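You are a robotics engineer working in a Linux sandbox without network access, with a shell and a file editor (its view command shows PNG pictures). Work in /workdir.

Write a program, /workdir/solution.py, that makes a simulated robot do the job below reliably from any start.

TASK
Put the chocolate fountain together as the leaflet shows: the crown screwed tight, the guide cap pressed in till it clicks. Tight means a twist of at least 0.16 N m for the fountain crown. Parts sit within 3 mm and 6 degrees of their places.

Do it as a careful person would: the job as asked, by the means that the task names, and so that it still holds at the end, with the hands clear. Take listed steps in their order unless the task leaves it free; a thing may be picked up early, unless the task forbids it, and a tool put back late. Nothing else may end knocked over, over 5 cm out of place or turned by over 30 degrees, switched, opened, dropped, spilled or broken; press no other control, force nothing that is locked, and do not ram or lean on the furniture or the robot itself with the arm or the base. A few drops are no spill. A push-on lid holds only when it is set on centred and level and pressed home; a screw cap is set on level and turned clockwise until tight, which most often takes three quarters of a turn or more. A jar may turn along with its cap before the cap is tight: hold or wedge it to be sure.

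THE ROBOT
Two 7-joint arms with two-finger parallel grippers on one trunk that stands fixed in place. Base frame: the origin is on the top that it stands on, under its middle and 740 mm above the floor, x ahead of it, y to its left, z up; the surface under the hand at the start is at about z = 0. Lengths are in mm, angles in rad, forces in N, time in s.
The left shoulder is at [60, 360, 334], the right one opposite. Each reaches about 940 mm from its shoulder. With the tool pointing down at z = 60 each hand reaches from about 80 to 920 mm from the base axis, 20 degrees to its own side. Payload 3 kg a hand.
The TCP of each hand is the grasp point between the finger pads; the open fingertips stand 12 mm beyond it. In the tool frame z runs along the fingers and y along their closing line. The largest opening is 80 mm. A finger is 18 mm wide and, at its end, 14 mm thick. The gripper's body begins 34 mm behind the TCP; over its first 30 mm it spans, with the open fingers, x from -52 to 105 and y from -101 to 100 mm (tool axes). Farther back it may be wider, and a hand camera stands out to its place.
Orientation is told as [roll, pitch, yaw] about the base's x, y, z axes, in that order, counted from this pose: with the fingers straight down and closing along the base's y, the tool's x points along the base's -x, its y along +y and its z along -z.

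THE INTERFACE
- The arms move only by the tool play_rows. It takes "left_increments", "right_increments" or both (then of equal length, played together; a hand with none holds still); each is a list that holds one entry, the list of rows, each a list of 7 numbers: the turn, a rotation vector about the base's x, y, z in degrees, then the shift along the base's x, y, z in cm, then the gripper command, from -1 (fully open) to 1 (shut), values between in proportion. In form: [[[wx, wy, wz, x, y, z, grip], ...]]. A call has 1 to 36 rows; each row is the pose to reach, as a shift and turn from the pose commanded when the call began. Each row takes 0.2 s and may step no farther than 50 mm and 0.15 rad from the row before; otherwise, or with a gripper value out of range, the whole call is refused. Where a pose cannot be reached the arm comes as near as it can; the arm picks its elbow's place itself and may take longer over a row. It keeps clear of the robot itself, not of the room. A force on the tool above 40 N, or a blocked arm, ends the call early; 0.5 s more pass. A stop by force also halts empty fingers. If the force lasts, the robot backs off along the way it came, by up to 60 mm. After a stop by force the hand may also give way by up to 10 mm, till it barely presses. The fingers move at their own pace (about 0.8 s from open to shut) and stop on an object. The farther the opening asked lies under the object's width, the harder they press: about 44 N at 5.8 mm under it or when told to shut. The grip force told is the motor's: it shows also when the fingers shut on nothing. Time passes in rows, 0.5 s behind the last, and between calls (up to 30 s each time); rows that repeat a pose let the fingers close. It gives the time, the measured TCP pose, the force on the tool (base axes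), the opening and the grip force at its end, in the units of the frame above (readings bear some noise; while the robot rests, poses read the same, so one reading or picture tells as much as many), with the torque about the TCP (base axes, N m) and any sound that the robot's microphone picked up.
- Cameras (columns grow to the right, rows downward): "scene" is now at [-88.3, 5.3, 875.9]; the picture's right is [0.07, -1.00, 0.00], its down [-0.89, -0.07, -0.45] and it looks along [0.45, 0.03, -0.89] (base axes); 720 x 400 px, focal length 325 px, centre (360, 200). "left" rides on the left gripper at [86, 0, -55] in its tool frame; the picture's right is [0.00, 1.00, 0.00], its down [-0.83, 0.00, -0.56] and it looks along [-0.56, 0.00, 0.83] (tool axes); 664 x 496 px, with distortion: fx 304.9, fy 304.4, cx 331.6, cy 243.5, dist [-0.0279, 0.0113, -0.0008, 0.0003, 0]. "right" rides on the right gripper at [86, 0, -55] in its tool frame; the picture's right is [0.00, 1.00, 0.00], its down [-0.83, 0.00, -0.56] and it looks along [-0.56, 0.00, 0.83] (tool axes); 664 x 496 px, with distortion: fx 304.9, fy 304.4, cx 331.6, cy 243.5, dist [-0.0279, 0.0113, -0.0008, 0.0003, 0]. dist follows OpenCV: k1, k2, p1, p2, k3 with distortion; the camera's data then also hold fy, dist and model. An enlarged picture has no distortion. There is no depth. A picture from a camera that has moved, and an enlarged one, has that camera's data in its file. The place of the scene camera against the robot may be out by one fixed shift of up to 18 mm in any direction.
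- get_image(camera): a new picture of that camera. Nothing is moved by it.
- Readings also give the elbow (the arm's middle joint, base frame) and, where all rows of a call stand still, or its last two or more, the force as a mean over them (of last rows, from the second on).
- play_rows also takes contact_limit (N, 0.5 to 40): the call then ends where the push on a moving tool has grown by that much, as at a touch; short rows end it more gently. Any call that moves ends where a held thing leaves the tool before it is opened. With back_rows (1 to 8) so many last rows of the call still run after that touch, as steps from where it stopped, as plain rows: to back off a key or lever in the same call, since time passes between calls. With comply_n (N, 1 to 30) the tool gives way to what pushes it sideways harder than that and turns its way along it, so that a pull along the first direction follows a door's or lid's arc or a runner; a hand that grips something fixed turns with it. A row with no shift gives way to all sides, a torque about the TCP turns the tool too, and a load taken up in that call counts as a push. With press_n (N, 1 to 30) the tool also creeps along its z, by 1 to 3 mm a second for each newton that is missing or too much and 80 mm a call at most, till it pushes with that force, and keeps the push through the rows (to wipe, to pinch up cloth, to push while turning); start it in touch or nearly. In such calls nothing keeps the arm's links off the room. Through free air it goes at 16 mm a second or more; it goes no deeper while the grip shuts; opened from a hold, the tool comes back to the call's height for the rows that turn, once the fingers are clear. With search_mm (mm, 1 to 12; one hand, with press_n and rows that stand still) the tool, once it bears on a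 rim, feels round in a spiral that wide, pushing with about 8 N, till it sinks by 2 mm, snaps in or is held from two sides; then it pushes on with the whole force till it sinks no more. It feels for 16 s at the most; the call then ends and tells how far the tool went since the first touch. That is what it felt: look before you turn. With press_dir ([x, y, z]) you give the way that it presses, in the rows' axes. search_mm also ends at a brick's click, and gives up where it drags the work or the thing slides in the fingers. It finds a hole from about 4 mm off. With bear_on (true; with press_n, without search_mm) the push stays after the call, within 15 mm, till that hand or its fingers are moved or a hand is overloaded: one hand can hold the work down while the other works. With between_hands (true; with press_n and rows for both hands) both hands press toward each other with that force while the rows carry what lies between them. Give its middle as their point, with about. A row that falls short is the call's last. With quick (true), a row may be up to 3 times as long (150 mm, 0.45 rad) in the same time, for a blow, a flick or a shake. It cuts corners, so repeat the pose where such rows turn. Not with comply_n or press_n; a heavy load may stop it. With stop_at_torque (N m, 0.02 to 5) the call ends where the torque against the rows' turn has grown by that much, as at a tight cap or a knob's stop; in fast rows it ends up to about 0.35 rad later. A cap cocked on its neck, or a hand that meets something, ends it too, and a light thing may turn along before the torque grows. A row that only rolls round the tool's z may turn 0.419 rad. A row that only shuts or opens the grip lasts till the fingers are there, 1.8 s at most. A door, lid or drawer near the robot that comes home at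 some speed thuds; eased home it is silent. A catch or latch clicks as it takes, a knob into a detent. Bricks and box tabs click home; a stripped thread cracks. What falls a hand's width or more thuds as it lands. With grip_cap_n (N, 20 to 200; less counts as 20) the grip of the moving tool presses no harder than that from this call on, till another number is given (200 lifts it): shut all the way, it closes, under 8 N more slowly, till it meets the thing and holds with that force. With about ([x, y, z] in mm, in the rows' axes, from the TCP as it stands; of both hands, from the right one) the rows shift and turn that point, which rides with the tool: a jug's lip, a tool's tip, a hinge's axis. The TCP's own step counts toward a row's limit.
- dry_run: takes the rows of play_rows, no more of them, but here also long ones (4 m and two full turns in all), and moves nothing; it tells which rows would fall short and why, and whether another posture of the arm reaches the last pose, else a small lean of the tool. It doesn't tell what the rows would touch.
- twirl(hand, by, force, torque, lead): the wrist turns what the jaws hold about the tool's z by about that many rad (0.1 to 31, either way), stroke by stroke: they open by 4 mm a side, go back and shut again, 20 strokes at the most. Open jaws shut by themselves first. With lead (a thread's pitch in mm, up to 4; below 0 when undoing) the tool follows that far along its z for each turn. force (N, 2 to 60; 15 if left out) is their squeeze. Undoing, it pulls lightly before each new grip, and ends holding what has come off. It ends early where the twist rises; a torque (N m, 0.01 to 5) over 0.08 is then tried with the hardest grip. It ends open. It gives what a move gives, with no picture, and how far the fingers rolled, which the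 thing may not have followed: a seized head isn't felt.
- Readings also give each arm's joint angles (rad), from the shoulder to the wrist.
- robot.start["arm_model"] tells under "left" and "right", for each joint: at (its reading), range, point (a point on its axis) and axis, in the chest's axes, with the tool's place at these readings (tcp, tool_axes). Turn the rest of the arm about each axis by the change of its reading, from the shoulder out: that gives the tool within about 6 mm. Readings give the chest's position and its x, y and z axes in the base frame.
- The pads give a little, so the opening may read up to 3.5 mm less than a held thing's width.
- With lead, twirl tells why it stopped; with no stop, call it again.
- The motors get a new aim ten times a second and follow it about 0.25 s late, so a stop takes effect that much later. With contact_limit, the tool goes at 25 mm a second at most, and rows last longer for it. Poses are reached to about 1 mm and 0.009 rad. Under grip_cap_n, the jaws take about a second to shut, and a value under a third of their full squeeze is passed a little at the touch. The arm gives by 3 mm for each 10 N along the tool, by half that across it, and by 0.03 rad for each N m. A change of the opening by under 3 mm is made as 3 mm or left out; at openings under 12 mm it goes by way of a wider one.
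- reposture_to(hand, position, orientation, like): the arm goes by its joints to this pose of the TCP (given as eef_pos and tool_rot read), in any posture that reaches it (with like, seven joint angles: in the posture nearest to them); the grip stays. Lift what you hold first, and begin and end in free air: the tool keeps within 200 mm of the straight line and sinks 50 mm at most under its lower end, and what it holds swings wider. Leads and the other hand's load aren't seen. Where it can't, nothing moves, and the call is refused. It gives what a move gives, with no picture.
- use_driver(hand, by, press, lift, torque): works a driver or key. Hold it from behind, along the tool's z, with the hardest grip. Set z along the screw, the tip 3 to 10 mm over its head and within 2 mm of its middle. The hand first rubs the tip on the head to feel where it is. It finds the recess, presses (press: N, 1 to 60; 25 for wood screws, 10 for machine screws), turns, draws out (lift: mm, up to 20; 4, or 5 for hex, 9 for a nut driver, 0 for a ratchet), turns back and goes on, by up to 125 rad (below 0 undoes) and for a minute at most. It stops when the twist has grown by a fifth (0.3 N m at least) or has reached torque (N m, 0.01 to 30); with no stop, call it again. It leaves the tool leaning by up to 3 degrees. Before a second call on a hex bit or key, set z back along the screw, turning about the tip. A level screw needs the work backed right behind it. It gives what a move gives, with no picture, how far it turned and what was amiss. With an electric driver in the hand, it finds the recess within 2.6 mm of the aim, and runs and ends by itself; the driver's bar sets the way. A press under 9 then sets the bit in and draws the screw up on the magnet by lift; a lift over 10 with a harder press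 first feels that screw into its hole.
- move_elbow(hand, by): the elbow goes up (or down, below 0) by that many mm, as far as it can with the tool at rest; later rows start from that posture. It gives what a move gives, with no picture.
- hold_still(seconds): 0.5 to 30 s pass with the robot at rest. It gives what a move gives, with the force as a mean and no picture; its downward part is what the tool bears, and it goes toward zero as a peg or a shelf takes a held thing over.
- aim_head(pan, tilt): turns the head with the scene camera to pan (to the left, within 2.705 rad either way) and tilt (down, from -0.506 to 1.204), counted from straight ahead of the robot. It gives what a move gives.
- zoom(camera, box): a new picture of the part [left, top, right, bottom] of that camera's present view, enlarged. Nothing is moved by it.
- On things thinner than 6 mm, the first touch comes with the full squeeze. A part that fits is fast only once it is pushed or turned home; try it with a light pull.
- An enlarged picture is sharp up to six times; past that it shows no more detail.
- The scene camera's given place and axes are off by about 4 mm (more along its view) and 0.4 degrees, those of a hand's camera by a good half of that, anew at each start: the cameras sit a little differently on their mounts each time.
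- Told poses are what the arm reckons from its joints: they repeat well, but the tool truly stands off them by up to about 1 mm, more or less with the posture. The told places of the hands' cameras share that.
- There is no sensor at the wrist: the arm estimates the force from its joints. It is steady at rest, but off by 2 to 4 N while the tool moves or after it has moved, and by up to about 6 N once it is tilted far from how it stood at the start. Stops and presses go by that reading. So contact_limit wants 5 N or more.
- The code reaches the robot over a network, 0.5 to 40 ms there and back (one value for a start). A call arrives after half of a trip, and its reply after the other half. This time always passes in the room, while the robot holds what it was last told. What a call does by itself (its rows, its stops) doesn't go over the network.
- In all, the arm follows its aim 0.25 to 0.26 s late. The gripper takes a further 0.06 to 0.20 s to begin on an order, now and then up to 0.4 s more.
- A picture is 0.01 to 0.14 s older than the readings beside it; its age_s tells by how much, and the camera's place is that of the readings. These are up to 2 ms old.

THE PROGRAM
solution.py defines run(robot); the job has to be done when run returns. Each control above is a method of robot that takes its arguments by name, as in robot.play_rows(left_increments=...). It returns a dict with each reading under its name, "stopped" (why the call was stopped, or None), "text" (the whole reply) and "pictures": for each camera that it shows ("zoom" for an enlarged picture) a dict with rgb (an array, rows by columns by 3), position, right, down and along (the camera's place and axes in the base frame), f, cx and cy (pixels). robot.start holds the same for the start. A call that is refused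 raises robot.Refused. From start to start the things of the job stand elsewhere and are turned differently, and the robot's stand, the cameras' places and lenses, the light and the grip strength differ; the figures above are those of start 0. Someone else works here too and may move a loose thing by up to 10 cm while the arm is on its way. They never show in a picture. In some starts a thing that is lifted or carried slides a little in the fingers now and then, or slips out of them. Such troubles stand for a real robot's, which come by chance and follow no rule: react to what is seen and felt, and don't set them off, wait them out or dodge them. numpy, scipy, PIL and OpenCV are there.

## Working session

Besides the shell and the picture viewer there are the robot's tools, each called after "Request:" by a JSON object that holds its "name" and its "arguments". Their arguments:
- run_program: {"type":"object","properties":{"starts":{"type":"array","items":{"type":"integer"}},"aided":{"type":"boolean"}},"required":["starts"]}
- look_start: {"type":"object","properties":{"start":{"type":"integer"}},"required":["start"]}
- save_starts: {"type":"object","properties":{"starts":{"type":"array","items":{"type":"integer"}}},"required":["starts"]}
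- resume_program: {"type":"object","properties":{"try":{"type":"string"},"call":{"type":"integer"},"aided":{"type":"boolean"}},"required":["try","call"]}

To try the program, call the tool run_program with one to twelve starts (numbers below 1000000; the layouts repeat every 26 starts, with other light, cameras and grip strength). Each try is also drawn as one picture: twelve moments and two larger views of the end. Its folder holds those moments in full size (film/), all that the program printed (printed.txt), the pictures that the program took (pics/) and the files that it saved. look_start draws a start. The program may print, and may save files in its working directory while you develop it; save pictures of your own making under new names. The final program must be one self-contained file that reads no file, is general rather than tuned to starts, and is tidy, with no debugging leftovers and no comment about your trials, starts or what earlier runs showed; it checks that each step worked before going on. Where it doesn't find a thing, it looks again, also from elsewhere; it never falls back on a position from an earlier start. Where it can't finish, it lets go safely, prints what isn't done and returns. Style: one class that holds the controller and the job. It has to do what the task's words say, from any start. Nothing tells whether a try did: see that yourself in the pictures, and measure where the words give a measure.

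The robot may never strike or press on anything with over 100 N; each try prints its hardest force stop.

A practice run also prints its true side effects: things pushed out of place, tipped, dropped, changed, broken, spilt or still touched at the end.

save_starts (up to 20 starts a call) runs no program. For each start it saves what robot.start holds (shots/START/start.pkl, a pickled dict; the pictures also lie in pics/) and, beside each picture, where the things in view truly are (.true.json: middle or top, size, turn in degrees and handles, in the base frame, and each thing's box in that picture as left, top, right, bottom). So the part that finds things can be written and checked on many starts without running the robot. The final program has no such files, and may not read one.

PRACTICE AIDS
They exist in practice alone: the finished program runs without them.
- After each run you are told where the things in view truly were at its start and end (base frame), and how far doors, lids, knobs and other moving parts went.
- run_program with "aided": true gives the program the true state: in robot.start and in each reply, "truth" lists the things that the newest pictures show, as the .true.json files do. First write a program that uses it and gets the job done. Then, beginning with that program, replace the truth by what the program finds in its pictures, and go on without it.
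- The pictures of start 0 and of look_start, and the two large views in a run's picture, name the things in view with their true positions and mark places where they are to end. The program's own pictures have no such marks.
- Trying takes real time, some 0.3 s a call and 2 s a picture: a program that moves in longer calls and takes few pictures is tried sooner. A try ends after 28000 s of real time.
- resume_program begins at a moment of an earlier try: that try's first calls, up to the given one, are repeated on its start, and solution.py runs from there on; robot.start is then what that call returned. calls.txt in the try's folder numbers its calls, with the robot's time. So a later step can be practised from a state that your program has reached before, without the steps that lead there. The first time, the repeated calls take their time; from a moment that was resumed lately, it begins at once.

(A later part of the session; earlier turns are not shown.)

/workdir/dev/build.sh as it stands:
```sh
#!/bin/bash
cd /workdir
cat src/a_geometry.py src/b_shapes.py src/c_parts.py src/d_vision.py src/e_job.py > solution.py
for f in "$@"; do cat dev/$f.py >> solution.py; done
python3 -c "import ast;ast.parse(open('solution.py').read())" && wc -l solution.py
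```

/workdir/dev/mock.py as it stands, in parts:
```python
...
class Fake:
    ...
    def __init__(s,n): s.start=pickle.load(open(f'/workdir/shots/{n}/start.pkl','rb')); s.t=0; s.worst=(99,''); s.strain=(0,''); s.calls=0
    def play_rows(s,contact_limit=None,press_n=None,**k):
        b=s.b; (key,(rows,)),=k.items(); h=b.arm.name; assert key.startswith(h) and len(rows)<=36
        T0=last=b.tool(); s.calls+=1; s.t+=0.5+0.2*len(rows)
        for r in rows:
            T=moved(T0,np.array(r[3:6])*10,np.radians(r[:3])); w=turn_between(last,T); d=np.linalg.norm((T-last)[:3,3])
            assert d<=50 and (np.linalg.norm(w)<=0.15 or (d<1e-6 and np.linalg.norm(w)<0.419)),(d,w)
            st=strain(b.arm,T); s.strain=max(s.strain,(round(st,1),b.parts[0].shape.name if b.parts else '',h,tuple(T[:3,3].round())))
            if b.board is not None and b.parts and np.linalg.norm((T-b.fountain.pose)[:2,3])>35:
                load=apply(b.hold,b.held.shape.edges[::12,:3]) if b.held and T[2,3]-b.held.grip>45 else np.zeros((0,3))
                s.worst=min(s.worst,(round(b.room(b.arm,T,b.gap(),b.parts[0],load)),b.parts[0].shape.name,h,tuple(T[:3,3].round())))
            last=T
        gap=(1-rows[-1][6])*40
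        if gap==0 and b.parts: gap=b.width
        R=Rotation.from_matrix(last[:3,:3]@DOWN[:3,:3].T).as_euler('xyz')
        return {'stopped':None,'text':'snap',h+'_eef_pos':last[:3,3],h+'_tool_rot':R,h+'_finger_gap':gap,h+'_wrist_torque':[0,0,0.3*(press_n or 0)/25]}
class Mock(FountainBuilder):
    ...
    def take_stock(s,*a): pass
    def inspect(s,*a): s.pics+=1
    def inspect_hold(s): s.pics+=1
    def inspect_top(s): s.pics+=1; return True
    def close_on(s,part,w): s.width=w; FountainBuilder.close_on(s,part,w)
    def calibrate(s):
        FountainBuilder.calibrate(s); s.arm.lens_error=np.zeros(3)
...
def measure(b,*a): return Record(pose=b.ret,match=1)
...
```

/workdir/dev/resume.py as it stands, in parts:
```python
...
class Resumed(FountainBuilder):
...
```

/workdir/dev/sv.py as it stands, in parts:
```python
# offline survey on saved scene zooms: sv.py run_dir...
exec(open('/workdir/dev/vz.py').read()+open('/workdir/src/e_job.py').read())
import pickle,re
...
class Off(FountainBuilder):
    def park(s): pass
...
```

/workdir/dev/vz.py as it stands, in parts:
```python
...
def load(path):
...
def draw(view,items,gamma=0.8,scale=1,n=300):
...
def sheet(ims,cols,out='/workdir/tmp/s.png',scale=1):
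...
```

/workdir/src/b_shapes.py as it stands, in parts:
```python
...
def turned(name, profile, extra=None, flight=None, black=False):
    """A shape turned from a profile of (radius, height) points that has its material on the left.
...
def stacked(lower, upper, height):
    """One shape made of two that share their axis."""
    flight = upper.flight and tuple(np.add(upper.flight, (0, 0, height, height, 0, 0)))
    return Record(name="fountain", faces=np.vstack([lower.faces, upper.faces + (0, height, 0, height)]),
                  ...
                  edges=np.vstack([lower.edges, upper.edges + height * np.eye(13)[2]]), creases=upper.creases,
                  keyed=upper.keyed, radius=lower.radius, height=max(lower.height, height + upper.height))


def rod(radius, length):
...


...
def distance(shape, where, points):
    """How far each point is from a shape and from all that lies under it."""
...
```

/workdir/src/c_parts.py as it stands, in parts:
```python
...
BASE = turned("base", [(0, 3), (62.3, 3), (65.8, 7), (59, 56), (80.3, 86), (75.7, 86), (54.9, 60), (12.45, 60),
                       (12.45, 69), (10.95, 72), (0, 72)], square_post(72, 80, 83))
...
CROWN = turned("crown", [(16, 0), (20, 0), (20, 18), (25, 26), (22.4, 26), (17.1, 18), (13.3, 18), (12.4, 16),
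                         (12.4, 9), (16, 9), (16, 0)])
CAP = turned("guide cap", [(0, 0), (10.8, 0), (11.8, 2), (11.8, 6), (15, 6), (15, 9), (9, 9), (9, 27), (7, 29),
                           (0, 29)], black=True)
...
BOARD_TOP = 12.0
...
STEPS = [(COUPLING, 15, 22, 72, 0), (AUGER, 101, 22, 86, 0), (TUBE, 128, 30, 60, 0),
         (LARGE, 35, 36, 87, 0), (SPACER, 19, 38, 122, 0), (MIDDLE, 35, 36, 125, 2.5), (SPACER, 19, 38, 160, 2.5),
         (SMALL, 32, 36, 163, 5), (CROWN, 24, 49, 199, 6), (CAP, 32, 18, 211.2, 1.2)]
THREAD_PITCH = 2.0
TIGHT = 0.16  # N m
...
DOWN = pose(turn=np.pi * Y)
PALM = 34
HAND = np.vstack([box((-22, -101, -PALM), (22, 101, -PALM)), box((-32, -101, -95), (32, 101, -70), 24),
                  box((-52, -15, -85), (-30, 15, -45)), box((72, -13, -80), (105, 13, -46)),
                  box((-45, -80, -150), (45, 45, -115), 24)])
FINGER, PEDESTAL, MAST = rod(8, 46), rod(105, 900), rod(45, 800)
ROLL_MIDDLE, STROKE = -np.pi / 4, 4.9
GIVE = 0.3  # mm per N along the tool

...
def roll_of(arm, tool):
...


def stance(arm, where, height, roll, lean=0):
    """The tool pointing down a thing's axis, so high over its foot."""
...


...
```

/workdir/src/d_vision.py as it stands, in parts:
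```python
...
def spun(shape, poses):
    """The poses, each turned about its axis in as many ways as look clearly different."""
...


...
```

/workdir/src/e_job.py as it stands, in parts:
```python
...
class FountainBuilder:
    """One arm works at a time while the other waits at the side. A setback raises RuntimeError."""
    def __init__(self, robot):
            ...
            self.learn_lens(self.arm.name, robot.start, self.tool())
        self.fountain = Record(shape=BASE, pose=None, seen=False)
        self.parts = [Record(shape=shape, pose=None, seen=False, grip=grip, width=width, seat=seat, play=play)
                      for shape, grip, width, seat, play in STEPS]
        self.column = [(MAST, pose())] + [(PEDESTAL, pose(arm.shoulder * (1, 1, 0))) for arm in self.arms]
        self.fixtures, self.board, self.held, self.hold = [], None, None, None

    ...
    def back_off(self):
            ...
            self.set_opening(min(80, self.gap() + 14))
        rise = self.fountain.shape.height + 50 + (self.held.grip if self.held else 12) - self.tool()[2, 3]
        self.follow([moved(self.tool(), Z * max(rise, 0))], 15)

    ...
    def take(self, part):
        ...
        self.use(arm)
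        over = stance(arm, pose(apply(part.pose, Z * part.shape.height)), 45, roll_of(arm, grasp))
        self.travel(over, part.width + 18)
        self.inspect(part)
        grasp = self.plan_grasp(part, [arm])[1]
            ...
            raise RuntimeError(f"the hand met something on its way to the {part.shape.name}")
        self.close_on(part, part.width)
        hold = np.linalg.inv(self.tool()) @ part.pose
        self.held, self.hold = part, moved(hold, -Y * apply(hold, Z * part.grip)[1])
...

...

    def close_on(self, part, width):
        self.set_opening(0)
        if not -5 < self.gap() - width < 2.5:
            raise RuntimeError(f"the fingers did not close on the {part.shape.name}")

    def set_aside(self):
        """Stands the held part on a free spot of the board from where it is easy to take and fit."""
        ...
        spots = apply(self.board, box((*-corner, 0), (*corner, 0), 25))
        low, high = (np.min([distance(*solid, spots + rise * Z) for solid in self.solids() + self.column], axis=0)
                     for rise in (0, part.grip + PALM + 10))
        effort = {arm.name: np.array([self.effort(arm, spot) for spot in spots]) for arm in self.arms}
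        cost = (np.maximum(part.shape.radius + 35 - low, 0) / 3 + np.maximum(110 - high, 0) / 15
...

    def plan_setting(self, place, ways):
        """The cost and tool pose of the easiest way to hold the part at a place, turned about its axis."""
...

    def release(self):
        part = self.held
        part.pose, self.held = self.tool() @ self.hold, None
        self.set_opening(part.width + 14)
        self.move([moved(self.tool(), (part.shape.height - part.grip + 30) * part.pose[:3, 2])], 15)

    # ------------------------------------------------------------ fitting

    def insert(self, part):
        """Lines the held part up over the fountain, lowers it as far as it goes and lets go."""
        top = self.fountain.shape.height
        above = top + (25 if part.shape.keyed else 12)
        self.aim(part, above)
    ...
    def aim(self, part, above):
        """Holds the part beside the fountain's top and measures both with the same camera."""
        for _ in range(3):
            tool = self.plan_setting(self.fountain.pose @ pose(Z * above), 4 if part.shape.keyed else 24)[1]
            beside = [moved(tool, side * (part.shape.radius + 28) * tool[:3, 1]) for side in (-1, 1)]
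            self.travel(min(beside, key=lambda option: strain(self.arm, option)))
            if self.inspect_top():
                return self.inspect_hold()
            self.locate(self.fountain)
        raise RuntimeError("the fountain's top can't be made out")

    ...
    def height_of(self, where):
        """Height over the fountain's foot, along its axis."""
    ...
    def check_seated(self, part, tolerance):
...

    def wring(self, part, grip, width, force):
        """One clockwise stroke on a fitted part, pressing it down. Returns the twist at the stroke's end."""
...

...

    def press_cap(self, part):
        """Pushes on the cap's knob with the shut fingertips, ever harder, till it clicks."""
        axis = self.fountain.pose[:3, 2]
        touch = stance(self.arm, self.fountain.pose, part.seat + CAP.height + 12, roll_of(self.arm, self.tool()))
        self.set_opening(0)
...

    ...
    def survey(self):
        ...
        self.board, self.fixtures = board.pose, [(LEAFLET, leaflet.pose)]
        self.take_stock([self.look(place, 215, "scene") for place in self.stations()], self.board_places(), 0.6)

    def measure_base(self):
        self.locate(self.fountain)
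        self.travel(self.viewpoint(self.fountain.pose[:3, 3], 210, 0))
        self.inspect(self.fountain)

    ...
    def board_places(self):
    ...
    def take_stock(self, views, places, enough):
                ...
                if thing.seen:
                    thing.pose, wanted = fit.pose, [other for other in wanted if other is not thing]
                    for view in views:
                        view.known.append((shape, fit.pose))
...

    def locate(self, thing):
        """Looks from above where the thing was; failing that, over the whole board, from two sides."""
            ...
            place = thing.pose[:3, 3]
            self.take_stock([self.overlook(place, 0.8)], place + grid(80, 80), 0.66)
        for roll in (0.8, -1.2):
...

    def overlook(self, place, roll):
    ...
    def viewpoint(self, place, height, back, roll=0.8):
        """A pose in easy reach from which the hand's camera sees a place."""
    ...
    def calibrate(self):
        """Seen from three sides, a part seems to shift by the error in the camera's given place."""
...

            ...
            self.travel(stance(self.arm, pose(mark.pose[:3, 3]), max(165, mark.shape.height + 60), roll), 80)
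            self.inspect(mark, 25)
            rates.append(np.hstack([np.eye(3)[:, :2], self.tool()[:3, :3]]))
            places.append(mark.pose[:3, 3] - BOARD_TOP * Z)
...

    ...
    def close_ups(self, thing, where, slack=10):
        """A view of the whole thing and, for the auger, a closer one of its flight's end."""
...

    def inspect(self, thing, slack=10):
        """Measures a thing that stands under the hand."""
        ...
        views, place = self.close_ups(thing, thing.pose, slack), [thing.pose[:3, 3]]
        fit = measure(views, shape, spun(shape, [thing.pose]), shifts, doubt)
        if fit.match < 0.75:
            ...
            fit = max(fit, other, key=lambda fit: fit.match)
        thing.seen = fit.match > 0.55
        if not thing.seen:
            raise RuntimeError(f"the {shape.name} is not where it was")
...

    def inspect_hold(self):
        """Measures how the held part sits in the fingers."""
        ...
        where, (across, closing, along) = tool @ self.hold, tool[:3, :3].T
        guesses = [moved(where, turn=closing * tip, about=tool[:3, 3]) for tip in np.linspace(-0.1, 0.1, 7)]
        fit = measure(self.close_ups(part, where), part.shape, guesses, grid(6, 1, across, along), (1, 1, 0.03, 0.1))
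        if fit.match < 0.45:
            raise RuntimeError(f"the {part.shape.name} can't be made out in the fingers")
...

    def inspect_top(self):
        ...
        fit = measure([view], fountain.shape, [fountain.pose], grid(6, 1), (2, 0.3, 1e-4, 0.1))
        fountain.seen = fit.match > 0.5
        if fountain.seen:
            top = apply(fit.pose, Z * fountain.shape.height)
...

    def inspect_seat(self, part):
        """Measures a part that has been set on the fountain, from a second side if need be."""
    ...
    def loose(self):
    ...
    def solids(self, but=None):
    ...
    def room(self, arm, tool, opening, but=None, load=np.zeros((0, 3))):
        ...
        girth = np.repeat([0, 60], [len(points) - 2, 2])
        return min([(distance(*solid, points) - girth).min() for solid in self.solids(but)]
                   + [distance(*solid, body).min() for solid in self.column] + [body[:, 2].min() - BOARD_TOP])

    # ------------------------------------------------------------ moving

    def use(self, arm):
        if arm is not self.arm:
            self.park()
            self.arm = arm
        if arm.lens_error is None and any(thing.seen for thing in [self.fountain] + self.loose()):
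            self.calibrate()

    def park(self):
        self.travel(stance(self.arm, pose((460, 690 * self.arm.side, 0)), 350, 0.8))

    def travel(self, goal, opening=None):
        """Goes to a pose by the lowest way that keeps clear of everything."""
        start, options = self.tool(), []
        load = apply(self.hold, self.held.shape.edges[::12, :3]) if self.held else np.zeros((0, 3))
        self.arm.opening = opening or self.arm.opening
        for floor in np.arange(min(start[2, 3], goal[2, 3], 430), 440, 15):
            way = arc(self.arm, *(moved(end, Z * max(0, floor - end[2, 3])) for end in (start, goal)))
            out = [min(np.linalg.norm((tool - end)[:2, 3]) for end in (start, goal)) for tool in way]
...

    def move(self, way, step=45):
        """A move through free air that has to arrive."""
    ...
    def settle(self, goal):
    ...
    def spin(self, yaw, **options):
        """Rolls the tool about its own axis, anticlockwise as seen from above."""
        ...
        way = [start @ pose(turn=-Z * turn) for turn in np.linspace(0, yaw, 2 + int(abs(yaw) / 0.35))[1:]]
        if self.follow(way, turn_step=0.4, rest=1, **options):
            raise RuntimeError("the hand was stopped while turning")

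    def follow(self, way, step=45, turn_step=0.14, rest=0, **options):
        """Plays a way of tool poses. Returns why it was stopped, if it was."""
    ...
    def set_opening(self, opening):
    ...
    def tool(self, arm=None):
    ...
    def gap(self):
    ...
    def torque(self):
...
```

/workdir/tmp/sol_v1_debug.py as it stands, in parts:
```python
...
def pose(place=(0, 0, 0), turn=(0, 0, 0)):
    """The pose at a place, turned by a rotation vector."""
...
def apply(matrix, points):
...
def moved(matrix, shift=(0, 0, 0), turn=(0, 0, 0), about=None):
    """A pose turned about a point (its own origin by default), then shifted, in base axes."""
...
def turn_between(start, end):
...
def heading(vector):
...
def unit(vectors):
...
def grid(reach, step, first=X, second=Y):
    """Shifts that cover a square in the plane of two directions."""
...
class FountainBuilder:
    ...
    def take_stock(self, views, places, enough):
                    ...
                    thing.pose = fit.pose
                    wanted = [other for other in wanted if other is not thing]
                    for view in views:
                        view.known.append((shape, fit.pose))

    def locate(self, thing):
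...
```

```bash
cd /workdir; python3 - <<'EOF'
import pickle
D=pickle.load(open('runs/028_start14/probe.pkl','rb'))
for d in D:
    if (d[1] in [(74,-170)] and d[2]==140 and d[3]<0.1) or (d[1]==(202,-349) and d[3] in (0,)) or (d[1]==(288,-336) and d[3]<0): print(d[:4],d[4][22:330])
EOF
```

```text
('left', (74, -170), 140, -2.36) hort: row 7, 8, 9, 10, 11, 12, 13 (row 7: joint 2, 7 at its end (1 is at the shoulder); short by 17.0 mm and 0.96 rad; no clear posture reaches the last pose from here; it does with the tool turned by [0.0, -0.262, 0.0] rad about the base axes)
('left', (74, -170), 140, -1.57) hort: row 7, 8, 9, 10, 11, 12 (row 7: the arm would meet the robot's body; short by 27.0 mm and 1.396 rad; no clear posture reaches the last pose from here; it does with the tool turned by [0.0, -0.262, 0.0] rad about the base axes)
('left', (74, -170), 140, -0.79) hort: row 7, 8, 9, 10 (row 7: the arm would meet the robot's body; short by 38.0 mm and 1.693 rad; no clear posture reaches the last pose from here; it does with the tool turned by [0.0, -0.262, 0.0] rad about the base axes)
('left', (74, -170), 140, 0) hort: row 9 (row 9: the arm would meet the other arm; short by 9.0 mm and 0.0 rad; no clear posture reaches the last pose from here; it does with the tool turned by [0.0, -0.262, 0.0] rad about the base axes)
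('left', (202, -349), 31, 0) hort: row 10 (row 10: the arm would meet the robot's body; short by 35.0 mm and 0.0 rad; no clear posture reaches the last pose from here)
('left', (202, -349), 130, 0) hort: row 10 (row 10: the arm would meet the other arm; short by 56.0 mm and 0.0 rad; no clear posture reaches the last pose from here)
('left', (74, -170), 140, -2.36) hort: row 7, 8, 9, 10, 11, 12, 13 (row 7: joint 2, 7 at its end (1 is at the shoulder); short by 17.0 mm and 0.96 rad; another posture of the arm reaches the last pose)
('left', (74, -170), 140, -1.57) hort: row 7, 8, 9, 10, 11, 12 (row 7: the arm would meet the robot's body; short by 27.0 mm and 1.396 rad; another posture of the arm reaches the last pose)
('left', (74, -170), 140, -0.79) hort: row 7, 8, 9, 10 (row 7: the arm would meet the robot's body; short by 38.0 mm and 1.693 rad; another posture of the arm reaches the last pose)
('left', (74, -170), 140, 0) 
('left', (202, -349), 31, 0) hort: row 10 (row 10: the arm would meet the robot's body; short by 34.0 mm and 0.0 rad; no clear posture reaches the last pose from here)
('left', (202, -349), 130, 0) hort: row 10 (row 10: the arm would meet the other arm; short by 64.0 mm and 0.0 rad; no clear posture reaches the last pose from here)
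('right', (202, -349), 31, 0) short: row 7 (row 7: the arm would meet the robot's body; short by 82.0 mm and 0.0 rad; no clear posture reaches the last pose from here)
('right', (202, -349), 130, 0) short: row 7 (row 7: joint 4 at its end (1 is at the shoulder); short by 151.0 mm and 0.0 rad; no clear posture reaches the last pose from here)
('right', (288, -336), 31, -1.57) short: row 7, 8, 9 (row 7: the arm would meet the robot's body; short by 4.0 mm and 1.414 rad; another posture of the arm reaches the last pose)
('right', (288, -336), 260, -1.57) short: row 7, 8, 9 (row 7: the arm would meet the robot's body; short by 4.0 mm and 1.414 rad; another posture of the arm reaches the last pose)
```

```bash
cd /workdir
export OMP_NUM_THREADS=1; cat > dev/tp.py <<'EOF'
exec(open('/workdir/dev/vz.py').read())
sh=BASE; shapes=[]
for shape,grip,width,seat,play in STEPS: shapes.append(sh); sh=stacked(sh,shape,seat)
ims=[]
for call,k,err,xy,yaw in ((123,3,[-3.10,1.38,1.55],(494.7,-27.0),-129.5),(103,2,[1.49,-3.48,-0.31],(494.7,-29.5),-129.2)):
    v=load(f'/workdir/runs/024_start20/pics/{call+1:03d}_zoom.png'); j=json.load(open('/workdir/start0/pics/000_left.json'))
    R=v.axes@np.linalg.inv(np.array([[0,1,0],[-0.83,0,-0.56],[-0.56,0,0.83]]).T); v.eye-=R@err
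    ims.append(draw(v,[(shapes[k],pose((*xy,12),Z*np.radians(yaw)))]))
sheet(ims,2)
EOF
python3 dev/tp.py
```

```text
Traceback (most recent call last):
  File "/workdir/dev/tp.py", line 6, in <module>
    v=load(f'/workdir/runs/024_start20/pics/{call+1:03d}_zoom.png'); j=json.load(open('/workdir/start0/pics/000_left.json'))
  File "<string>", line 5, in load
FileNotFoundError: [Errno 2] No such file or directory: '/workdir/runs/024_start20/pics/124_zoom.json'
```

View /workdir/tmp/s.png

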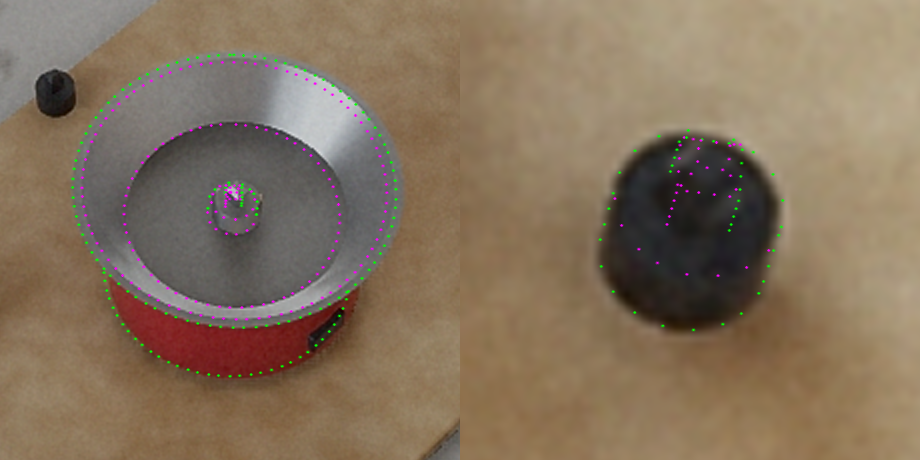

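```bash
cd /workdir; ls runs/024_start20/pics/*.png | xargs -n1 basename | tr '\n' ' '; grep -n zoom runs/024_start20/calls.txt | awk '{printf "%s ",$1}' | sed 's/[0-9]*://g'
```

```text
000_left.png 000_right.png 000_scene.png 005_scene.png 006_zoom.png 007_zoom.png 009_zoom.png 010_zoom.png 013_zoom.png 016_zoom.png 018_zoom.png 021_zoom.png 023_zoom.png 026_zoom.png 028_zoom.png 033_zoom.png 035_zoom.png 038_zoom.png 041_zoom.png 046_zoom.png 048_zoom.png 053_zoom.png 056_zoom.png 063_zoom.png 070_zoom.png 073_zoom.png 080_zoom.png 081_zoom.png 090_zoom.png 092_zoom.png 095_zoom.png 096_zoom.png 103_zoom.png 104_zoom.png 105_zoom.png 114_zoom.png 115_zoom.png 118_zoom.png 121_zoom.png 127_zoom.png 128_zoom.png 138_zoom.png 141_zoom.png 143_zoom.png 150_zoom.png 151_zoom.png 158_zoom.png 160_zoom.png 164_zoom.png 166_zoom.png 173_zoom.png 174_zoom.png 182_zoom.png 184_zoom.png 187_zoom.png 193_zoom.png 194_zoom.png 203_zoom.png 205_zoom.png 207_zoom.png 214_zoom.png 215_zoom.png 222_zoom.png 226_zoom.png 228_zoom.png 234_zoom.png 235_zoom.png 245_zoom.png 265_zoom.png 267_zoom.png 270_zoom.png 276_zoom.png 277_zoom.png 286_zoom.png 344_zoom.png 346_zoom.png 5 6 7 8 10 12 14 16 18 20 22 25 27 29 31 34 36 39 41 47 53 55 61 62 70 72 74 75 81 82 83 91 92 95 97 103 104 112 115 117 123 124 130 132 135 137 143 144 152 154 156 162 163 171 173 175 181 182 189 192 194 200 201 210 229 231 233 239 240 249 303 305 
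```

```bash
cd /workdir; export OMP_NUM_THREADS=1; cat >> dev/vz.py <<'EOF'
def pic(run,call,err=None):
    d='/workdir/runs/'+run; calls=[int(l.split()[0]) for l in open(d+'/calls.txt') if l.split()[-1]=='zoom']
    F=sorted(glob.glob(d+'/pics/*zoom.png'),key=lambda f:int(f.split('/')[-1].split('_')[0])); v=load(F[calls.index(call)])
    if err is not None: v.eye-=v.axes@np.linalg.inv(np.array([[0,1,0],[-0.83,0,-0.56],[-0.56,0,0.83]]).T)@err
    return v
STACK=[BASE]
for _s in STEPS: STACK.append(stacked(STACK[-1],_s[0],_s[3]))
EOF
cat > dev/tp.py <<'EOF'
exec(open('/workdir/dev/vz.py').read())
ims=[]
for call,k,err,xy,yaw in ((123,3,[-3.10,1.38,1.55],(494.7,-27.0),-129.5),(103,2,[1.49,-3.48,-0.31],(494.7,-29.5),-129.2)):
    v=pic('024_start20',call,err)
    ims.append(draw(v,[(STACK[k],pose((*xy,12.7),Z*np.radians(yaw)))])[:,100:560])
sheet(ims,2)
EOF
python3 dev/tp.py
```

```text
(no output)
```

View /workdir/tmp/s.png

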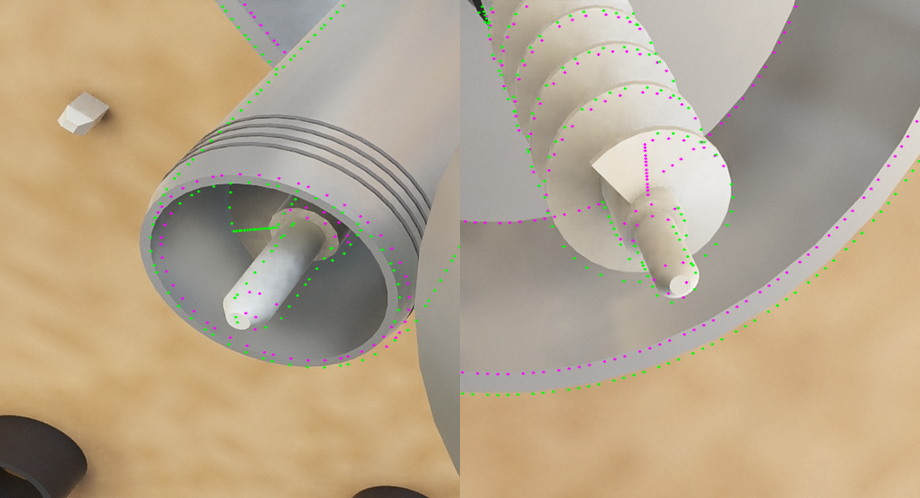

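```bash
cd /workdir; cat > dev/x2.py <<'EOF'

def run(robot):
    s=Resumed(robot,'left',pose((495.4,-29.6,11.1),(0.008,0,0)),8,{'left':[-3.10,1.38,1.55],'right':[1.49,-3.48,-0.31]})
    s.fountain.pose=pose((494.6,-29.3,11.5)); axis=Z
    top=216.4+38
    s.travel(stance(s.arm,s.fountain.pose,top+12-11.5,roll_of(s.arm,s.tool())),36)
    def press(force,start):
        s.follow([s.tool()],rest=4,press_n=force)
        d=(s.tool()-start)[:3,3]*(1,1,0)
        if force>20: s.follow([moved(s.tool(),-1.5*d)],press_n=force)
    for force in [8,8,8,30]:
        start=stance(s.arm,s.fountain.pose,top+2.5-11.5,s.arm.side*STROKE/2)
        s.spin(s.arm.side*(roll_of(s.arm,start)-roll_of(s.arm,s.tool())))
        s.settle(start); press(force,start)
        s.spin(-STROKE,press_n=force); s.tr('spun %d'%force)
        top=s.tool()[2,3]
        s.follow([moved(s.tool(),(0.43*force+3)*axis)],rest=1)
    s.spin(STROKE)
    for force,thr in [(30,0.16),(30,0.22),(30,0.28),(30,0.34),(8,0.16),(8,0.12)]:
        if roll_of(s.arm,s.tool())<-1.2: s.spin(3.5)
        s.spin(-0.2); start=stance(s.arm,s.fountain.pose,top+2.5-11.5,roll_of(s.arm,s.tool())); s.settle(start)
        T0=s.torque()[2]; press(force,start); T1=s.torque()[2]; a=s.tool()
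        r=s.follow([a@pose(turn=Z*t) for t in np.arange(1,9)*0.13],turn_step=0.4,press_n=force,stop_at_torque=thr)
        print('CHECK',force,thr,'turned %.2f'%-turn_between(a,s.tool())[2],'T %.2f %.2f %.2f'%(T0,T1,s.torque()[2]),r,[l for l in s.readings['text'].split('\n') if 'orque' in l and 'wrist' not in l])
        s.follow([moved(s.tool(),(0.43*force+3)*axis)],rest=1)
    s.move([moved(s.tool(),30*axis)],15); s.tr('up')
EOF
dev/build.sh debug resume x2
```

```text
1174 solution.py
```

Request:
{"name": "resume_program", "arguments": {"try": "024_start20", "call": 249, "aided": true}}

```text
start 20: the program ran to its end; ended at 541 s after 74 calls; force stops 0; side effects: none; picture: runs/029_start20/film.png
truly, at the start (base frame, mm): fountain base middle [495.0, -30.0, 55.0], turned 90.0 degrees; drive coupling middle [608.0, -60.0, 25.0], turned -34.0 degrees; white auger middle [435.0, -230.0, 77.0], turned 90.0 degrees; riser tube middle [640.0, -257.0, 86.0], turned -138.0 degrees; large tier middle [443.0, 336.0, 30.0], turned -96.0 degrees; black spacer middle [481.0, -391.0, 22.0], turned 150.0 degrees; middle tier middle [430.0, 135.0, 30.0], turned 90.0 degrees; black spacer middle [595.0, -330.0, 22.0], turned -158.0 degrees; small tier middle [606.0, 160.0, 30.0], turned 9.0 degrees; fountain crown middle [509.0, 225.0, 25.0], turned 176.0 degrees; guide cap middle [569.0, 294.0, 27.0], turned -1.0 degrees; fountain board middle [505.0, -30.0, 12.0], turned 90.0 degrees; fountain leaflet middle [188.0, -41.0, 133.0], turned 91.0 degrees
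truly, at the end (base frame, mm): fountain base middle [495.0, -30.0, 55.0], turned 90.0 degrees; white auger middle [495.0, -30.0, 163.0], turned 88.0 degrees; riser tube middle [495.0, -30.0, 146.0], turned 85.0 degrees; large tier middle [496.0, -30.0, 116.0], turned 57.0 degrees; black spacer middle [496.0, -30.0, 144.0], turned -88.0 degrees; middle tier middle [496.0, -30.0, 154.0], turned 150.0 degrees; black spacer middle [495.0, -30.0, 182.0], turned -92.0 degrees; small tier middle [495.0, -30.0, 192.0], turned -3.0 degrees; fountain crown middle [495.0, -30.0, 224.0], turned -20.0 degrees; guide cap middle [569.0, 294.0, 27.0], turned -1.0 degrees; fountain board middle [505.0, -30.0, 12.0], turned 90.0 degrees; fountain leaflet middle [188.0, -41.0, 133.0], turned 91.0 degrees
n row 4 (left hand): the torque grew by the amount asked; the commanded pose is now the measured one []
CHECK 30 0.22 turned 0.40 T 0.24 0.23 0.21 stopped in row 4 (left hand): the torque grew by the amount asked; the commanded pose is now the measured one ['stopped in row 4 (left hand): the torque grew by the amount asked; the commanded pose is now the measured one']
   #50 {'press_n': 30} pos [496.0, -30.6, 249.2] F [-4.8, 5.1, 29.0] T [0.08, 0.02, 0.13] gap 36.2  []
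   #51 {'press_n': 30} pos [494.6, -29.6, 248.9] F [-2.1, 2.1, 29.6] T [0.04, 0.0, 0.15] gap 36.2  []
   #52 {'press_n': 30, 'stop_at_torque': 0.28} pos [494.5, -30.0, 249.2] F [0.0, 1.6, 4.5] T [-0.15, 0.09, 0.18] gap 36.2 stopped in row 2 (left hand): the torque grew by the amount asked; the commanded pose is now the measured one []
CHECK 30 0.28 turned 0.14 T 0.07 0.15 0.18 stopped in row 2 (left hand): the torque grew by the amount asked; the commanded pose is now the measured one ['stopped in row 2 (left hand): the torque grew by the amount asked; the commanded pose is now the measured one']
   #57 {'press_n': 30} pos [496.0, -29.9, 249.3] F [-2.8, 6.7, 29.2] T [0.04, -0.11, 0.17] gap 36.2  []
   #58 {'press_n': 30} pos [495.5, -29.5, 249.2] F [-0.2, 6.0, 28.8] T [0.04, -0.13, 0.15] gap 36.2  []
   #59 {'press_n': 30, 'stop_at_torque': 0.34} pos [494.4, -30.5, 249.3] F [1.3, 0.7, 2.6] T [-0.04, 0.08, 0.21] gap 36.2 stopped in row 3 (left hand): the torque grew by the amount asked; the commanded pose is now the measured one []
CHECK 30 0.34 turned 0.26 T 0.16 0.15 0.21 stopped in row 3 (left hand): the torque grew by the amount asked; the commanded pose is now the measured one ['stopped in row 3 (left hand): the torque grew by the amount asked; the commanded pose is now the measured one']
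   #64 {'press_n': 8} pos [495.0, -29.5, 249.2] F [-2.5, 1.9, 8.6] T [-0.02, -0.13, 0.15] gap 36.2  []
   #65 {'press_n': 8, 'stop_at_torque': 0.16} pos [494.7, -30.4, 249.4] F [-1.1, -0.6, 5.9] T [-0.11, -0.21, 0.12] gap 36.2  []
CHECK 8 0.16 turned 1.04 T 0.19 0.15 0.12 None []
   #70 {'press_n': 8} pos [494.7, -29.2, 249.3] F [-0.5, 1.9, 7.7] T [-0.03, -0.02, 0.2] gap 35.9  []
   #71 {'press_n': 8, 'stop_at_torque': 0.12} pos [495.4, -29.3, 249.2] F [-1.6, 2.1, 7.4] T [-0.06, -0.29, 0.21] gap 36.2  []
CHECK 8 0.12 turned 1.04 T 0.05 0.20 0.21 None []
up #74 [494.4 -28.9 282.8] F [0.0 1.6 1.2] T [-0.10 -0.12 -0.01] gap 36.2 tu[495 -30 146] y85 t0 sm[495 -30 192] y-3 t0 cr[495 -30 224] y-20 t0 rel 255
```

```bash
cd /workdir; cut -c1-190 runs/029_start20/printed.txt | grep -v "^   #.*press_n': 8}" | head -24
```

```text
spun 8 #8 [494.7 -29.9 253.9] F [0.5 -0.6 7.9] T [-0.27 0.01 0.22] gap 36.5 tu[495 -30 146] y-117 t0 sm[495 -29 193] y152 t0 cr[494 -29 228] y-137 t0 rel 340
spun 8 #15 [494.6 -30.4 252.3] F [-0.4 0.6 6.3] T [-0.24 -0.22 -0.03] gap 36.2 tu[495 -30 146] y-121 t0 sm[496 -29 192] y149 t0 cr[495 -29 227] y-53 t0 rel 68
spun 8 #22 [495.1 -29.7 250.4] F [0.1 3.0 8.8] T [-0.06 -0.04 0.04] gap 36.2 tu[496 -30 146] y-123 t0 sm[496 -30 192] y147 t0 cr[496 -30 225] y30 t0 rel 153
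   #27 {'press_n': 30} pos [495.4, -30.0, 250.3] F [-3.9, 6.1, 30.4] T [-0.01, 0.32, -0.05] gap 36.7  []
   #28 {'press_n': 30} pos [495.2, -29.8, 250.2] F [-0.7, 3.9, 29.4] T [-0.17, 0.1, -0.03] gap 36.7  []
   #29 {'press_n': 30} pos [494.8, -30.6, 249.0] F [-1.3, 3.1, 30.9] T [0.01, 0.06, 0.33] gap 36.7  []
spun 30 #30 [494.8 -30.6 249.0] F [-1.3 3.1 30.9] T [0.01 0.06 0.33] gap 36.7 tu[495 -30 146] y-154 t0 sm[496 -30 192] y117 t0 cr[495 -30 224] y109 t0 rel 263
   #36 {'press_n': 30} pos [495.5, -29.8, 249.0] F [-5.5, 6.3, 30.0] T [0.14, 0.14, 0.15] gap 36.2  []
   #37 {'press_n': 30} pos [495.1, -29.6, 249.0] F [-4.2, 5.7, 29.4] T [0.18, 0.01, 0.11] gap 36.2  []
   #38 {'press_n': 30, 'stop_at_torque': 0.16} pos [495.3, -29.6, 249.2] F [-0.5, 2.1, 1.9] T [-0.11, -0.22, 0.14] gap 36.2 stopped in row 2 (left hand): the torque grew by the amount asked;
CHECK 30 0.16 turned 0.03 T 0.13 0.11 0.14 stopped in row 2 (left hand): the torque grew by the amount asked; the commanded pose is now the measured one ['stopped in row 2 (left hand): the t
   #43 {'press_n': 30} pos [495.8, -30.0, 249.1] F [-3.2, 4.7, 29.5] T [0.22, 0.23, 0.17] gap 36.2  []
   #44 {'press_n': 30} pos [495.1, -29.6, 248.9] F [1.0, 2.5, 28.4] T [0.2, 0.17, 0.23] gap 36.2  []
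   #45 {'press_n': 30, 'stop_at_torque': 0.22} pos [495.5, -30.4, 249.5] F [0.4, 2.3, 3.0] T [-0.14, -0.01, 0.21] gap 36.2 stopped in row 4 (left hand): the torque grew by the amount asked; 
CHECK 30 0.22 turned 0.40 T 0.24 0.23 0.21 stopped in row 4 (left hand): the torque grew by the amount asked; the commanded pose is now the measured one ['stopped in row 4 (left hand): the t
   #50 {'press_n': 30} pos [496.0, -30.6, 249.2] F [-4.8, 5.1, 29.0] T [0.08, 0.02, 0.13] gap 36.2  []
   #51 {'press_n': 30} pos [494.6, -29.6, 248.9] F [-2.1, 2.1, 29.6] T [0.04, 0.0, 0.15] gap 36.2  []
   #52 {'press_n': 30, 'stop_at_torque': 0.28} pos [494.5, -30.0, 249.2] F [0.0, 1.6, 4.5] T [-0.15, 0.09, 0.18] gap 36.2 stopped in row 2 (left hand): the torque grew by the amount asked; t
CHECK 30 0.28 turned 0.14 T 0.07 0.15 0.18 stopped in row 2 (left hand): the torque grew by the amount asked; the commanded pose is now the measured one ['stopped in row 2 (left hand): the t
   #57 {'press_n': 30} pos [496.0, -29.9, 249.3] F [-2.8, 6.7, 29.2] T [0.04, -0.11, 0.17] gap 36.2  []
   #58 {'press_n': 30} pos [495.5, -29.5, 249.2] F [-0.2, 6.0, 28.8] T [0.04, -0.13, 0.15] gap 36.2  []
   #59 {'press_n': 30, 'stop_at_torque': 0.34} pos [494.4, -30.5, 249.3] F [1.3, 0.7, 2.6] T [-0.04, 0.08, 0.21] gap 36.2 stopped in row 3 (left hand): the torque grew by the amount asked; t
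CHECK 30 0.34 turned 0.26 T 0.16 0.15 0.21 stopped in row 3 (left hand): the torque grew by the amount asked; the commanded pose is now the measured one ['stopped in row 3 (left hand): the t
   #65 {'press_n': 8, 'stop_at_torque': 0.16} pos [494.7, -30.4, 249.4] F [-1.1, -0.6, 5.9] T [-0.11, -0.21, 0.12] gap 36.2  []
```

```bash
cd /workdir
export OMP_NUM_THREADS=1; python3 - <<'EOF'
def sub(s,a,b):
    assert s.count(a)==1,(s.count(a),a); return s.replace(a,b)
def between(s,a,b,new):
    i=s.index(a); j=s.index(b,i); return s[:i]+new+s[j:]
p='src/e_job.py'; s=open(p).read()
s=sub(s,'''        self.fountain = Record(shape=BASE, pose=None, seen=False)
''','''        self.fountain = Record(shape=BASE, pose=None, seen=False, exact=False)
''')
s=sub(s,'''        self.column = [(MAST, pose())] + [(PEDESTAL, pose(arm.shoulder * (1, 1, 0))) for arm in self.arms]
''','')
s=sub(s,'''        over = stance(arm, pose(apply(part.pose, Z * part.shape.height)), 45, roll_of(arm, grasp))
        self.travel(over, part.width + 18)
''','''        top = apply(part.pose, Z * part.shape.height)
        self.travel(self.viewpoint(top, top[2] + 45, 0, roll_of(arm, grasp)), part.width + 18)
''')
s=between(s,'    def close_on(self','    def set_aside','')
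s=sub(s,'''        self.close_on(part, part.width)
        hold =''','''        self.set_opening(0)
        if not -5 < self.gap() - part.width < 2.5:
            raise RuntimeError(f"the fingers did not close on the {part.shape.name}")
        hold =''')
s=sub(s,'''        low, high = (np.min([distance(*solid, spots + rise * Z) for solid in self.solids() + self.column], axis=0)
                     for rise in (0, part.grip + PALM + 10))
''','''        low, high = (np.minimum(self.from_things(spots + rise * Z), self.from_trunk(spots + rise * Z))
                     for rise in (0, part.grip + PALM + 10))
''')
s=between(s,'    def release(self)','    # ------------------------------------------------------------ fitting','''    def release(self):
        """Takes the push off first, or a finger that still bears on the part would drag it along."""
        part = self.held
        part.pose = self.tool() @ self.hold
        axis = part.pose[:3, 2]
        push = self.readings[self.arm.name + "_force"] @ axis
        self.follow([moved(self.tool(), (GIVE * max(push, 0) + 0.5) * axis)])
        self.held = None
        self.set_opening(part.width + 14)
        self.move([moved(self.tool(), (part.shape.height - part.grip + 30) * axis)], 15)

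''')
s=sub(s,'''        for _ in range(3):
            tool = self.plan_setting(''','''        for _ in range(3):
            if not self.fountain.exact:
                self.measure_base()
            tool = self.plan_setting(''')
s=sub(s,'''                return self.inspect_hold()
            self.locate(self.fountain)
''','''                return self.inspect_hold()
''')
s=between(s,'    def wring(self','    def press_cap','''    def wring(self, height, opening, force, **limit):
        """Presses the fingertips on what is at this height and turns it clockwise by one stroke.

        Returns the height at the stroke's end and how far it turned.
        """
        axis = self.fountain.pose[:3, 2]
        over = stance(self.arm, self.fountain.pose, height + TIP + 8, roll_of(self.arm, self.tool()))
        if self.arm.opening != opening:
            self.travel(moved(over, 20 * axis), opening)
            self.move([over], 8)
        start = stance(self.arm, self.fountain.pose, height + TIP + 3, self.arm.side * STROKE / 2)
        self.spin(self.arm.side * (roll_of(self.arm, start) - roll_of(self.arm, self.tool())))
        self.settle(start)
        self.follow([self.tool()], rest=4, press_n=force)
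        if force > 20:
            drift = np.cross(axis, np.cross((self.tool() - start)[:3, 3], axis))
            self.follow([moved(self.tool(), -1.5 * drift)], press_n=force)
        self.spin(-STROKE, press_n=force, **limit)
        height, push = self.height_of(self.tool()) - TIP, self.readings[self.arm.name + "_force"] @ axis
        turn = self.arm.side * (roll_of(self.arm, start) - roll_of(self.arm, self.tool()))
        self.follow([moved(self.tool(), (GIVE * max(push, 0) + 5) * axis)])
        return height, turn

    def seat_tiers(self, part):
        """The upper tiers can catch on their spacers; turning the top one under a push settles both."""
        for force in (9, 9, 14):
            if self.rise(part) > 1.2:
                height = self.height_of(part.pose) + 15
                for _ in range(2):
                    height = self.wring(height, 44, force)[0]
                self.move([moved(self.tool(), 45 * self.fountain.pose[:3, 2])], 15)
                self.inspect_seat(part)
        if self.rise(part) > 2.8:
            raise RuntimeError("the tiers do not settle")

    def tighten_crown(self, part):
        """The tube turns along unless it is pressed on the pan, so the last strokes push hard on the crown's rim."""
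        height, tight = self.height_of(part.pose) + CROWN.height, False
        for _ in range(int(self.rise(part) / (THREAD_PITCH * STROKE / (2 * np.pi)) - 0.3)):
            height = self.wring(height, 36, 8)[0]
        height = self.wring(height, 36, 30)[0]
        for margin in (1.6, 1.6, 1.3, 1.3, 1.1):
            if not tight:
                height, turn = self.wring(height, 36, 30, stop_at_torque=margin * TIGHT)
                tight = turn < 1.5
        self.move([moved(self.tool(), 30 * self.fountain.pose[:3, 2])], 15)
        self.check_seated(part, 1.5)
        if not tight:
            raise RuntimeError("the crown does not get tight")

''')
s=sub(s,"part.seat + CAP.height + 12,","part.seat + CAP.height + TIP,")
s=sub(s,"(self.held.grip if self.held else 12)","(self.held.grip if self.held else TIP)")
s=sub(s,'''self.board_places(), 0.6)

    def measure_base(self):
        self.locate(self.fountain)
        self.travel(self.viewpoint(self.fountain.pose[:3, 3], 210, 0))
''','''self.board_places(), 0.5)
        for part in self.parts:
            if not part.seen and self.fountain.seen:  # most likely the base hides it
                part.pose = moved(pose(self.fountain.pose[:3, 3]), 120 * unit(self.fountain.pose[:3, 3] * (1, 1, 0)))

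    def measure_base(self):
        self.locate(self.fountain)
        height = max(210, self.fountain.shape.height + 60 + (self.held.grip if self.held else 0))
        self.travel(self.viewpoint(self.fountain.pose[:3, 3], height, 40 if self.held else 0))
''')
s=sub(s,'''                    thing.pose, wanted = fit.pose, [other for other in wanted if other is not thing]
''','''                    wanted = [other for other in wanted if other is not thing]
                    if not thing.exact or np.linalg.norm((fit.pose - thing.pose)[:2, 3]) > 6:
                        thing.pose, thing.exact = fit.pose, False
''')
s=sub(s,'''Record(shape=shape, pose=None, seen=False, grip=grip, width=width, seat=seat, play=play)
                      for''','''Record(shape=shape, pose=None, seen=False, exact=False, grip=grip, width=width, seat=seat,
                             play=play) for''')
s=sub(s,"[self.overlook(place, 0.8)], place + grid","[self.overlook(place, 0.8 if thing.seen else -1.2)], place + grid")
s=sub(s,"            self.inspect(mark, 25)\n","            self.inspect(mark, 25, (-5, 0, 5))\n")
s=sub(s,"def inspect(self, thing, slack=10):","def inspect(self, thing, slack=10, rises=(0,)):")
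s=sub(s,"fit = measure(views, shape, spun(shape, [thing.pose]), shifts, doubt)","fit = measure(views, shape, spun(shape, [moved(thing.pose, rise * Z) for rise in rises]), shifts, doubt)")
s=sub(s,'''        thing.seen = fit.match > 0.55
''','''        thing.seen = thing.exact = fit.match > 0.55
''')
s=sub(s,'''        guesses = [moved(where, turn=closing * tip, about=tool[:3, 3]) for tip in np.linspace(-0.1, 0.1, 7)]
        fit = measure(self.close_ups(part, where), part.shape, guesses, grid(6, 1, across, along), (1, 1, 0.03, 0.1))
''','''        views = self.close_ups(part, where)
        fit = measure(views, part.shape, [where], grid(2, 1, across, along), (1, 1, 0.015, 0.1))
        if fit.match < 0.8:
            guesses = [moved(where, turn=closing * tip, about=tool[:3, 3]) for tip in np.linspace(-0.2, 0.2, 13)]
            slid = measure(views, part.shape, guesses, grid(9, 1, across, along), (1, 1, 0.03, 0.1))
            fit = slid if slid.match > fit.match + 0.05 else fit
''')
s=sub(s,'''        fountain.seen = fit.match > 0.5
''','''        fountain.seen = fountain.exact = fit.match > 0.5
''')
s=between(s,'''        return min([(distance(*solid, points) - girth)''','    # ------------------------------------------------------------ moving','''        return min((self.from_things(points, but) - girth).min(), self.from_trunk(body).min(),
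                   body[:, 2].min() - BOARD_TOP)

    def from_things(self, points, but=None):
        return np.min([np.full(len(points), 500)] + [distance(*solid, points) for solid in self.solids(but)], axis=0)

    def from_trunk(self, points):
        """Distance from the head's mast and from the pedestals, which widen into the shoulders."""
        girth = np.interp(points[:, 2], (180, 260), (108, 135))
        return np.min([np.hypot(*points[:, :2].T) - 45]
                      + [np.hypot(*(points - arm.shoulder)[:, :2].T) - girth for arm in self.arms], axis=0)

''')
s=between(s,'    def use(self','    def travel(','''    def use(self, arm):
        for self.arm in self.arms:
            if self.arm is not arm:
                self.park()
        self.arm = arm
        if arm.lens_error is None and any(thing.seen for thing in [self.fountain] + self.loose()):
            self.calibrate()

    def park(self):
        """Swings the arm aside, and further round if the other may need the room at its shoulder."""
        arm = self.arm
        crowded = any(part.seen and np.linalg.norm((part.pose[:3, 3] - arm.shoulder)[:2]) < 280 for part in self.parts)
        bearing = 1.5 if crowded else 0.7
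        if arm.side * heading(self.tool()[:3, 3] - arm.shoulder) < bearing - 0.1:
            self.travel(stance(arm, pose(arm.shoulder, Z * arm.side * bearing) @ pose(520 * X), 20, 0.8))

''')
s=sub(s,'''        if self.follow(way, turn_step=0.4, rest=1, **options):
            raise''','''        if "torque" not in (self.follow(way, turn_step=0.4, rest=1, **options) or "torque"):
            raise''')
s=sub(s,'''        if "torque" not in (self.follow(way, turn_step=0.4, rest=1, **options) or "torque"):
            raise''','''        stopped = self.follow(way, turn_step=0.4, rest=1, **options)
        if stopped and "torque grew" not in stopped:
            raise''')
open(p,'w').write(s)
p='src/c_parts.py'; s=open(p).read()
s=sub(s,"PALM = 34\n","PALM, TIP = 34, 12  # behind and beyond the TCP\n")
s=sub(s,"FINGER, PEDESTAL, MAST = rod(8, 46), rod(105, 900), rod(45, 800)","FINGER = rod(8, PALM + TIP)")
s=sub(s,"GIVE = 0.3 ","GIVE = 0.43 ")
open(p,'w').write(s)
p='src/b_shapes.py'; s=open(p).read()
s=sub(s,"keyed=upper.keyed, radius=lower.radius,","keyed=upper.keyed and not flight, radius=lower.radius,")
open(p,'w').write(s)

p='dev/mock.py'; s=open(p).read()
s=sub(s,"press_n=None,**k","press_n=None,stop_at_torque=None,**k")
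s=sub(s,"assert key.startswith(h) and len(rows)<=36","assert key.startswith(h) and len(rows)<=36; rows=rows[:1] if stop_at_torque else rows")
s=sub(s,"gap=b.width","gap=b.parts[0].width")
s=sub(s,"h+'_wrist_torque':[0,0,0.3*(press_n or 0)/25]","h+'_force':[0,0,0]")
s=sub(s,"    def close_on(s,part,w): s.width=w; FountainBuilder.close_on(s,part,w)\n","")
s=sub(s,"def inspect(s,*a): s.pics+=1","def inspect(s,t,*a): s.pics+=1; t.exact=True")
open(p,'w').write(s)
EOF
grep -n "def torque" -A2 src/e_job.py; grep -n "self.torque" src/e_job.py
(python3 dev/mock.py 0 14 2 12 > tmp/m1.txt 2>&1 &) ; python3 dev/mock.py 15 17 21 6 > tmp/m2.txt 2>&1; sleep 8; cat tmp/m1.txt tmp/m2.txt
```

```text
617:    def torque(self):
618-        return np.array(self.readings[self.arm.name + "_wrist_torque"])
619-
0 t342 L L R R R R R R R R | room 6 guide cap right [260, 257, 186] | strain 1.3 crown right [441, -29, 272] 
14 t364 R5!8 >[ 375 -218] R L L!10 L L L L5!11 >[ 272 -310] L L L L | room 3 riser tube left [74, -170, 177] | strain 2.6 drive coupling right [358, -243, 183] 
2 t360 R R L L R L L5 >[423 217] L L L L | room 13 middle tier left [408, 7, 275] | strain 1.3 crown left [448, -23, 272] 
12 t380 L2 >[616 133] L L R L R L R R L L | room 13 middle tier left [546, 22, 275] | strain 1.7 spacer right [379, -390, 145] 
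15 t399 R R R L >[425 281] R R R R R R L >[505 225] R | room 10 riser tube right [671, -266, 345] | strain 1.4 riser tube right [389, -368, 145] 
17 t371 R5!8 >[ 611 -178] R R R R R2 >[ 532 -215] R L R R L L | room 4 drive coupling right [611, -178, 26] | strain 1.5 riser tube right [384, -342, 163] 
21 t374 L L L R R L L L R R | room 10 large tier right [146, 176, 302] | strain 1.8 spacer left [521, -273, 256] 
6 t374 R5!10 >[ 625 -190] R L!12 L L R5!11 >[ 546 -227] R R R L L L | room 10 drive coupling right [621, -73, 30] | strain 1.3 crown left [504, -29, 272] 
```

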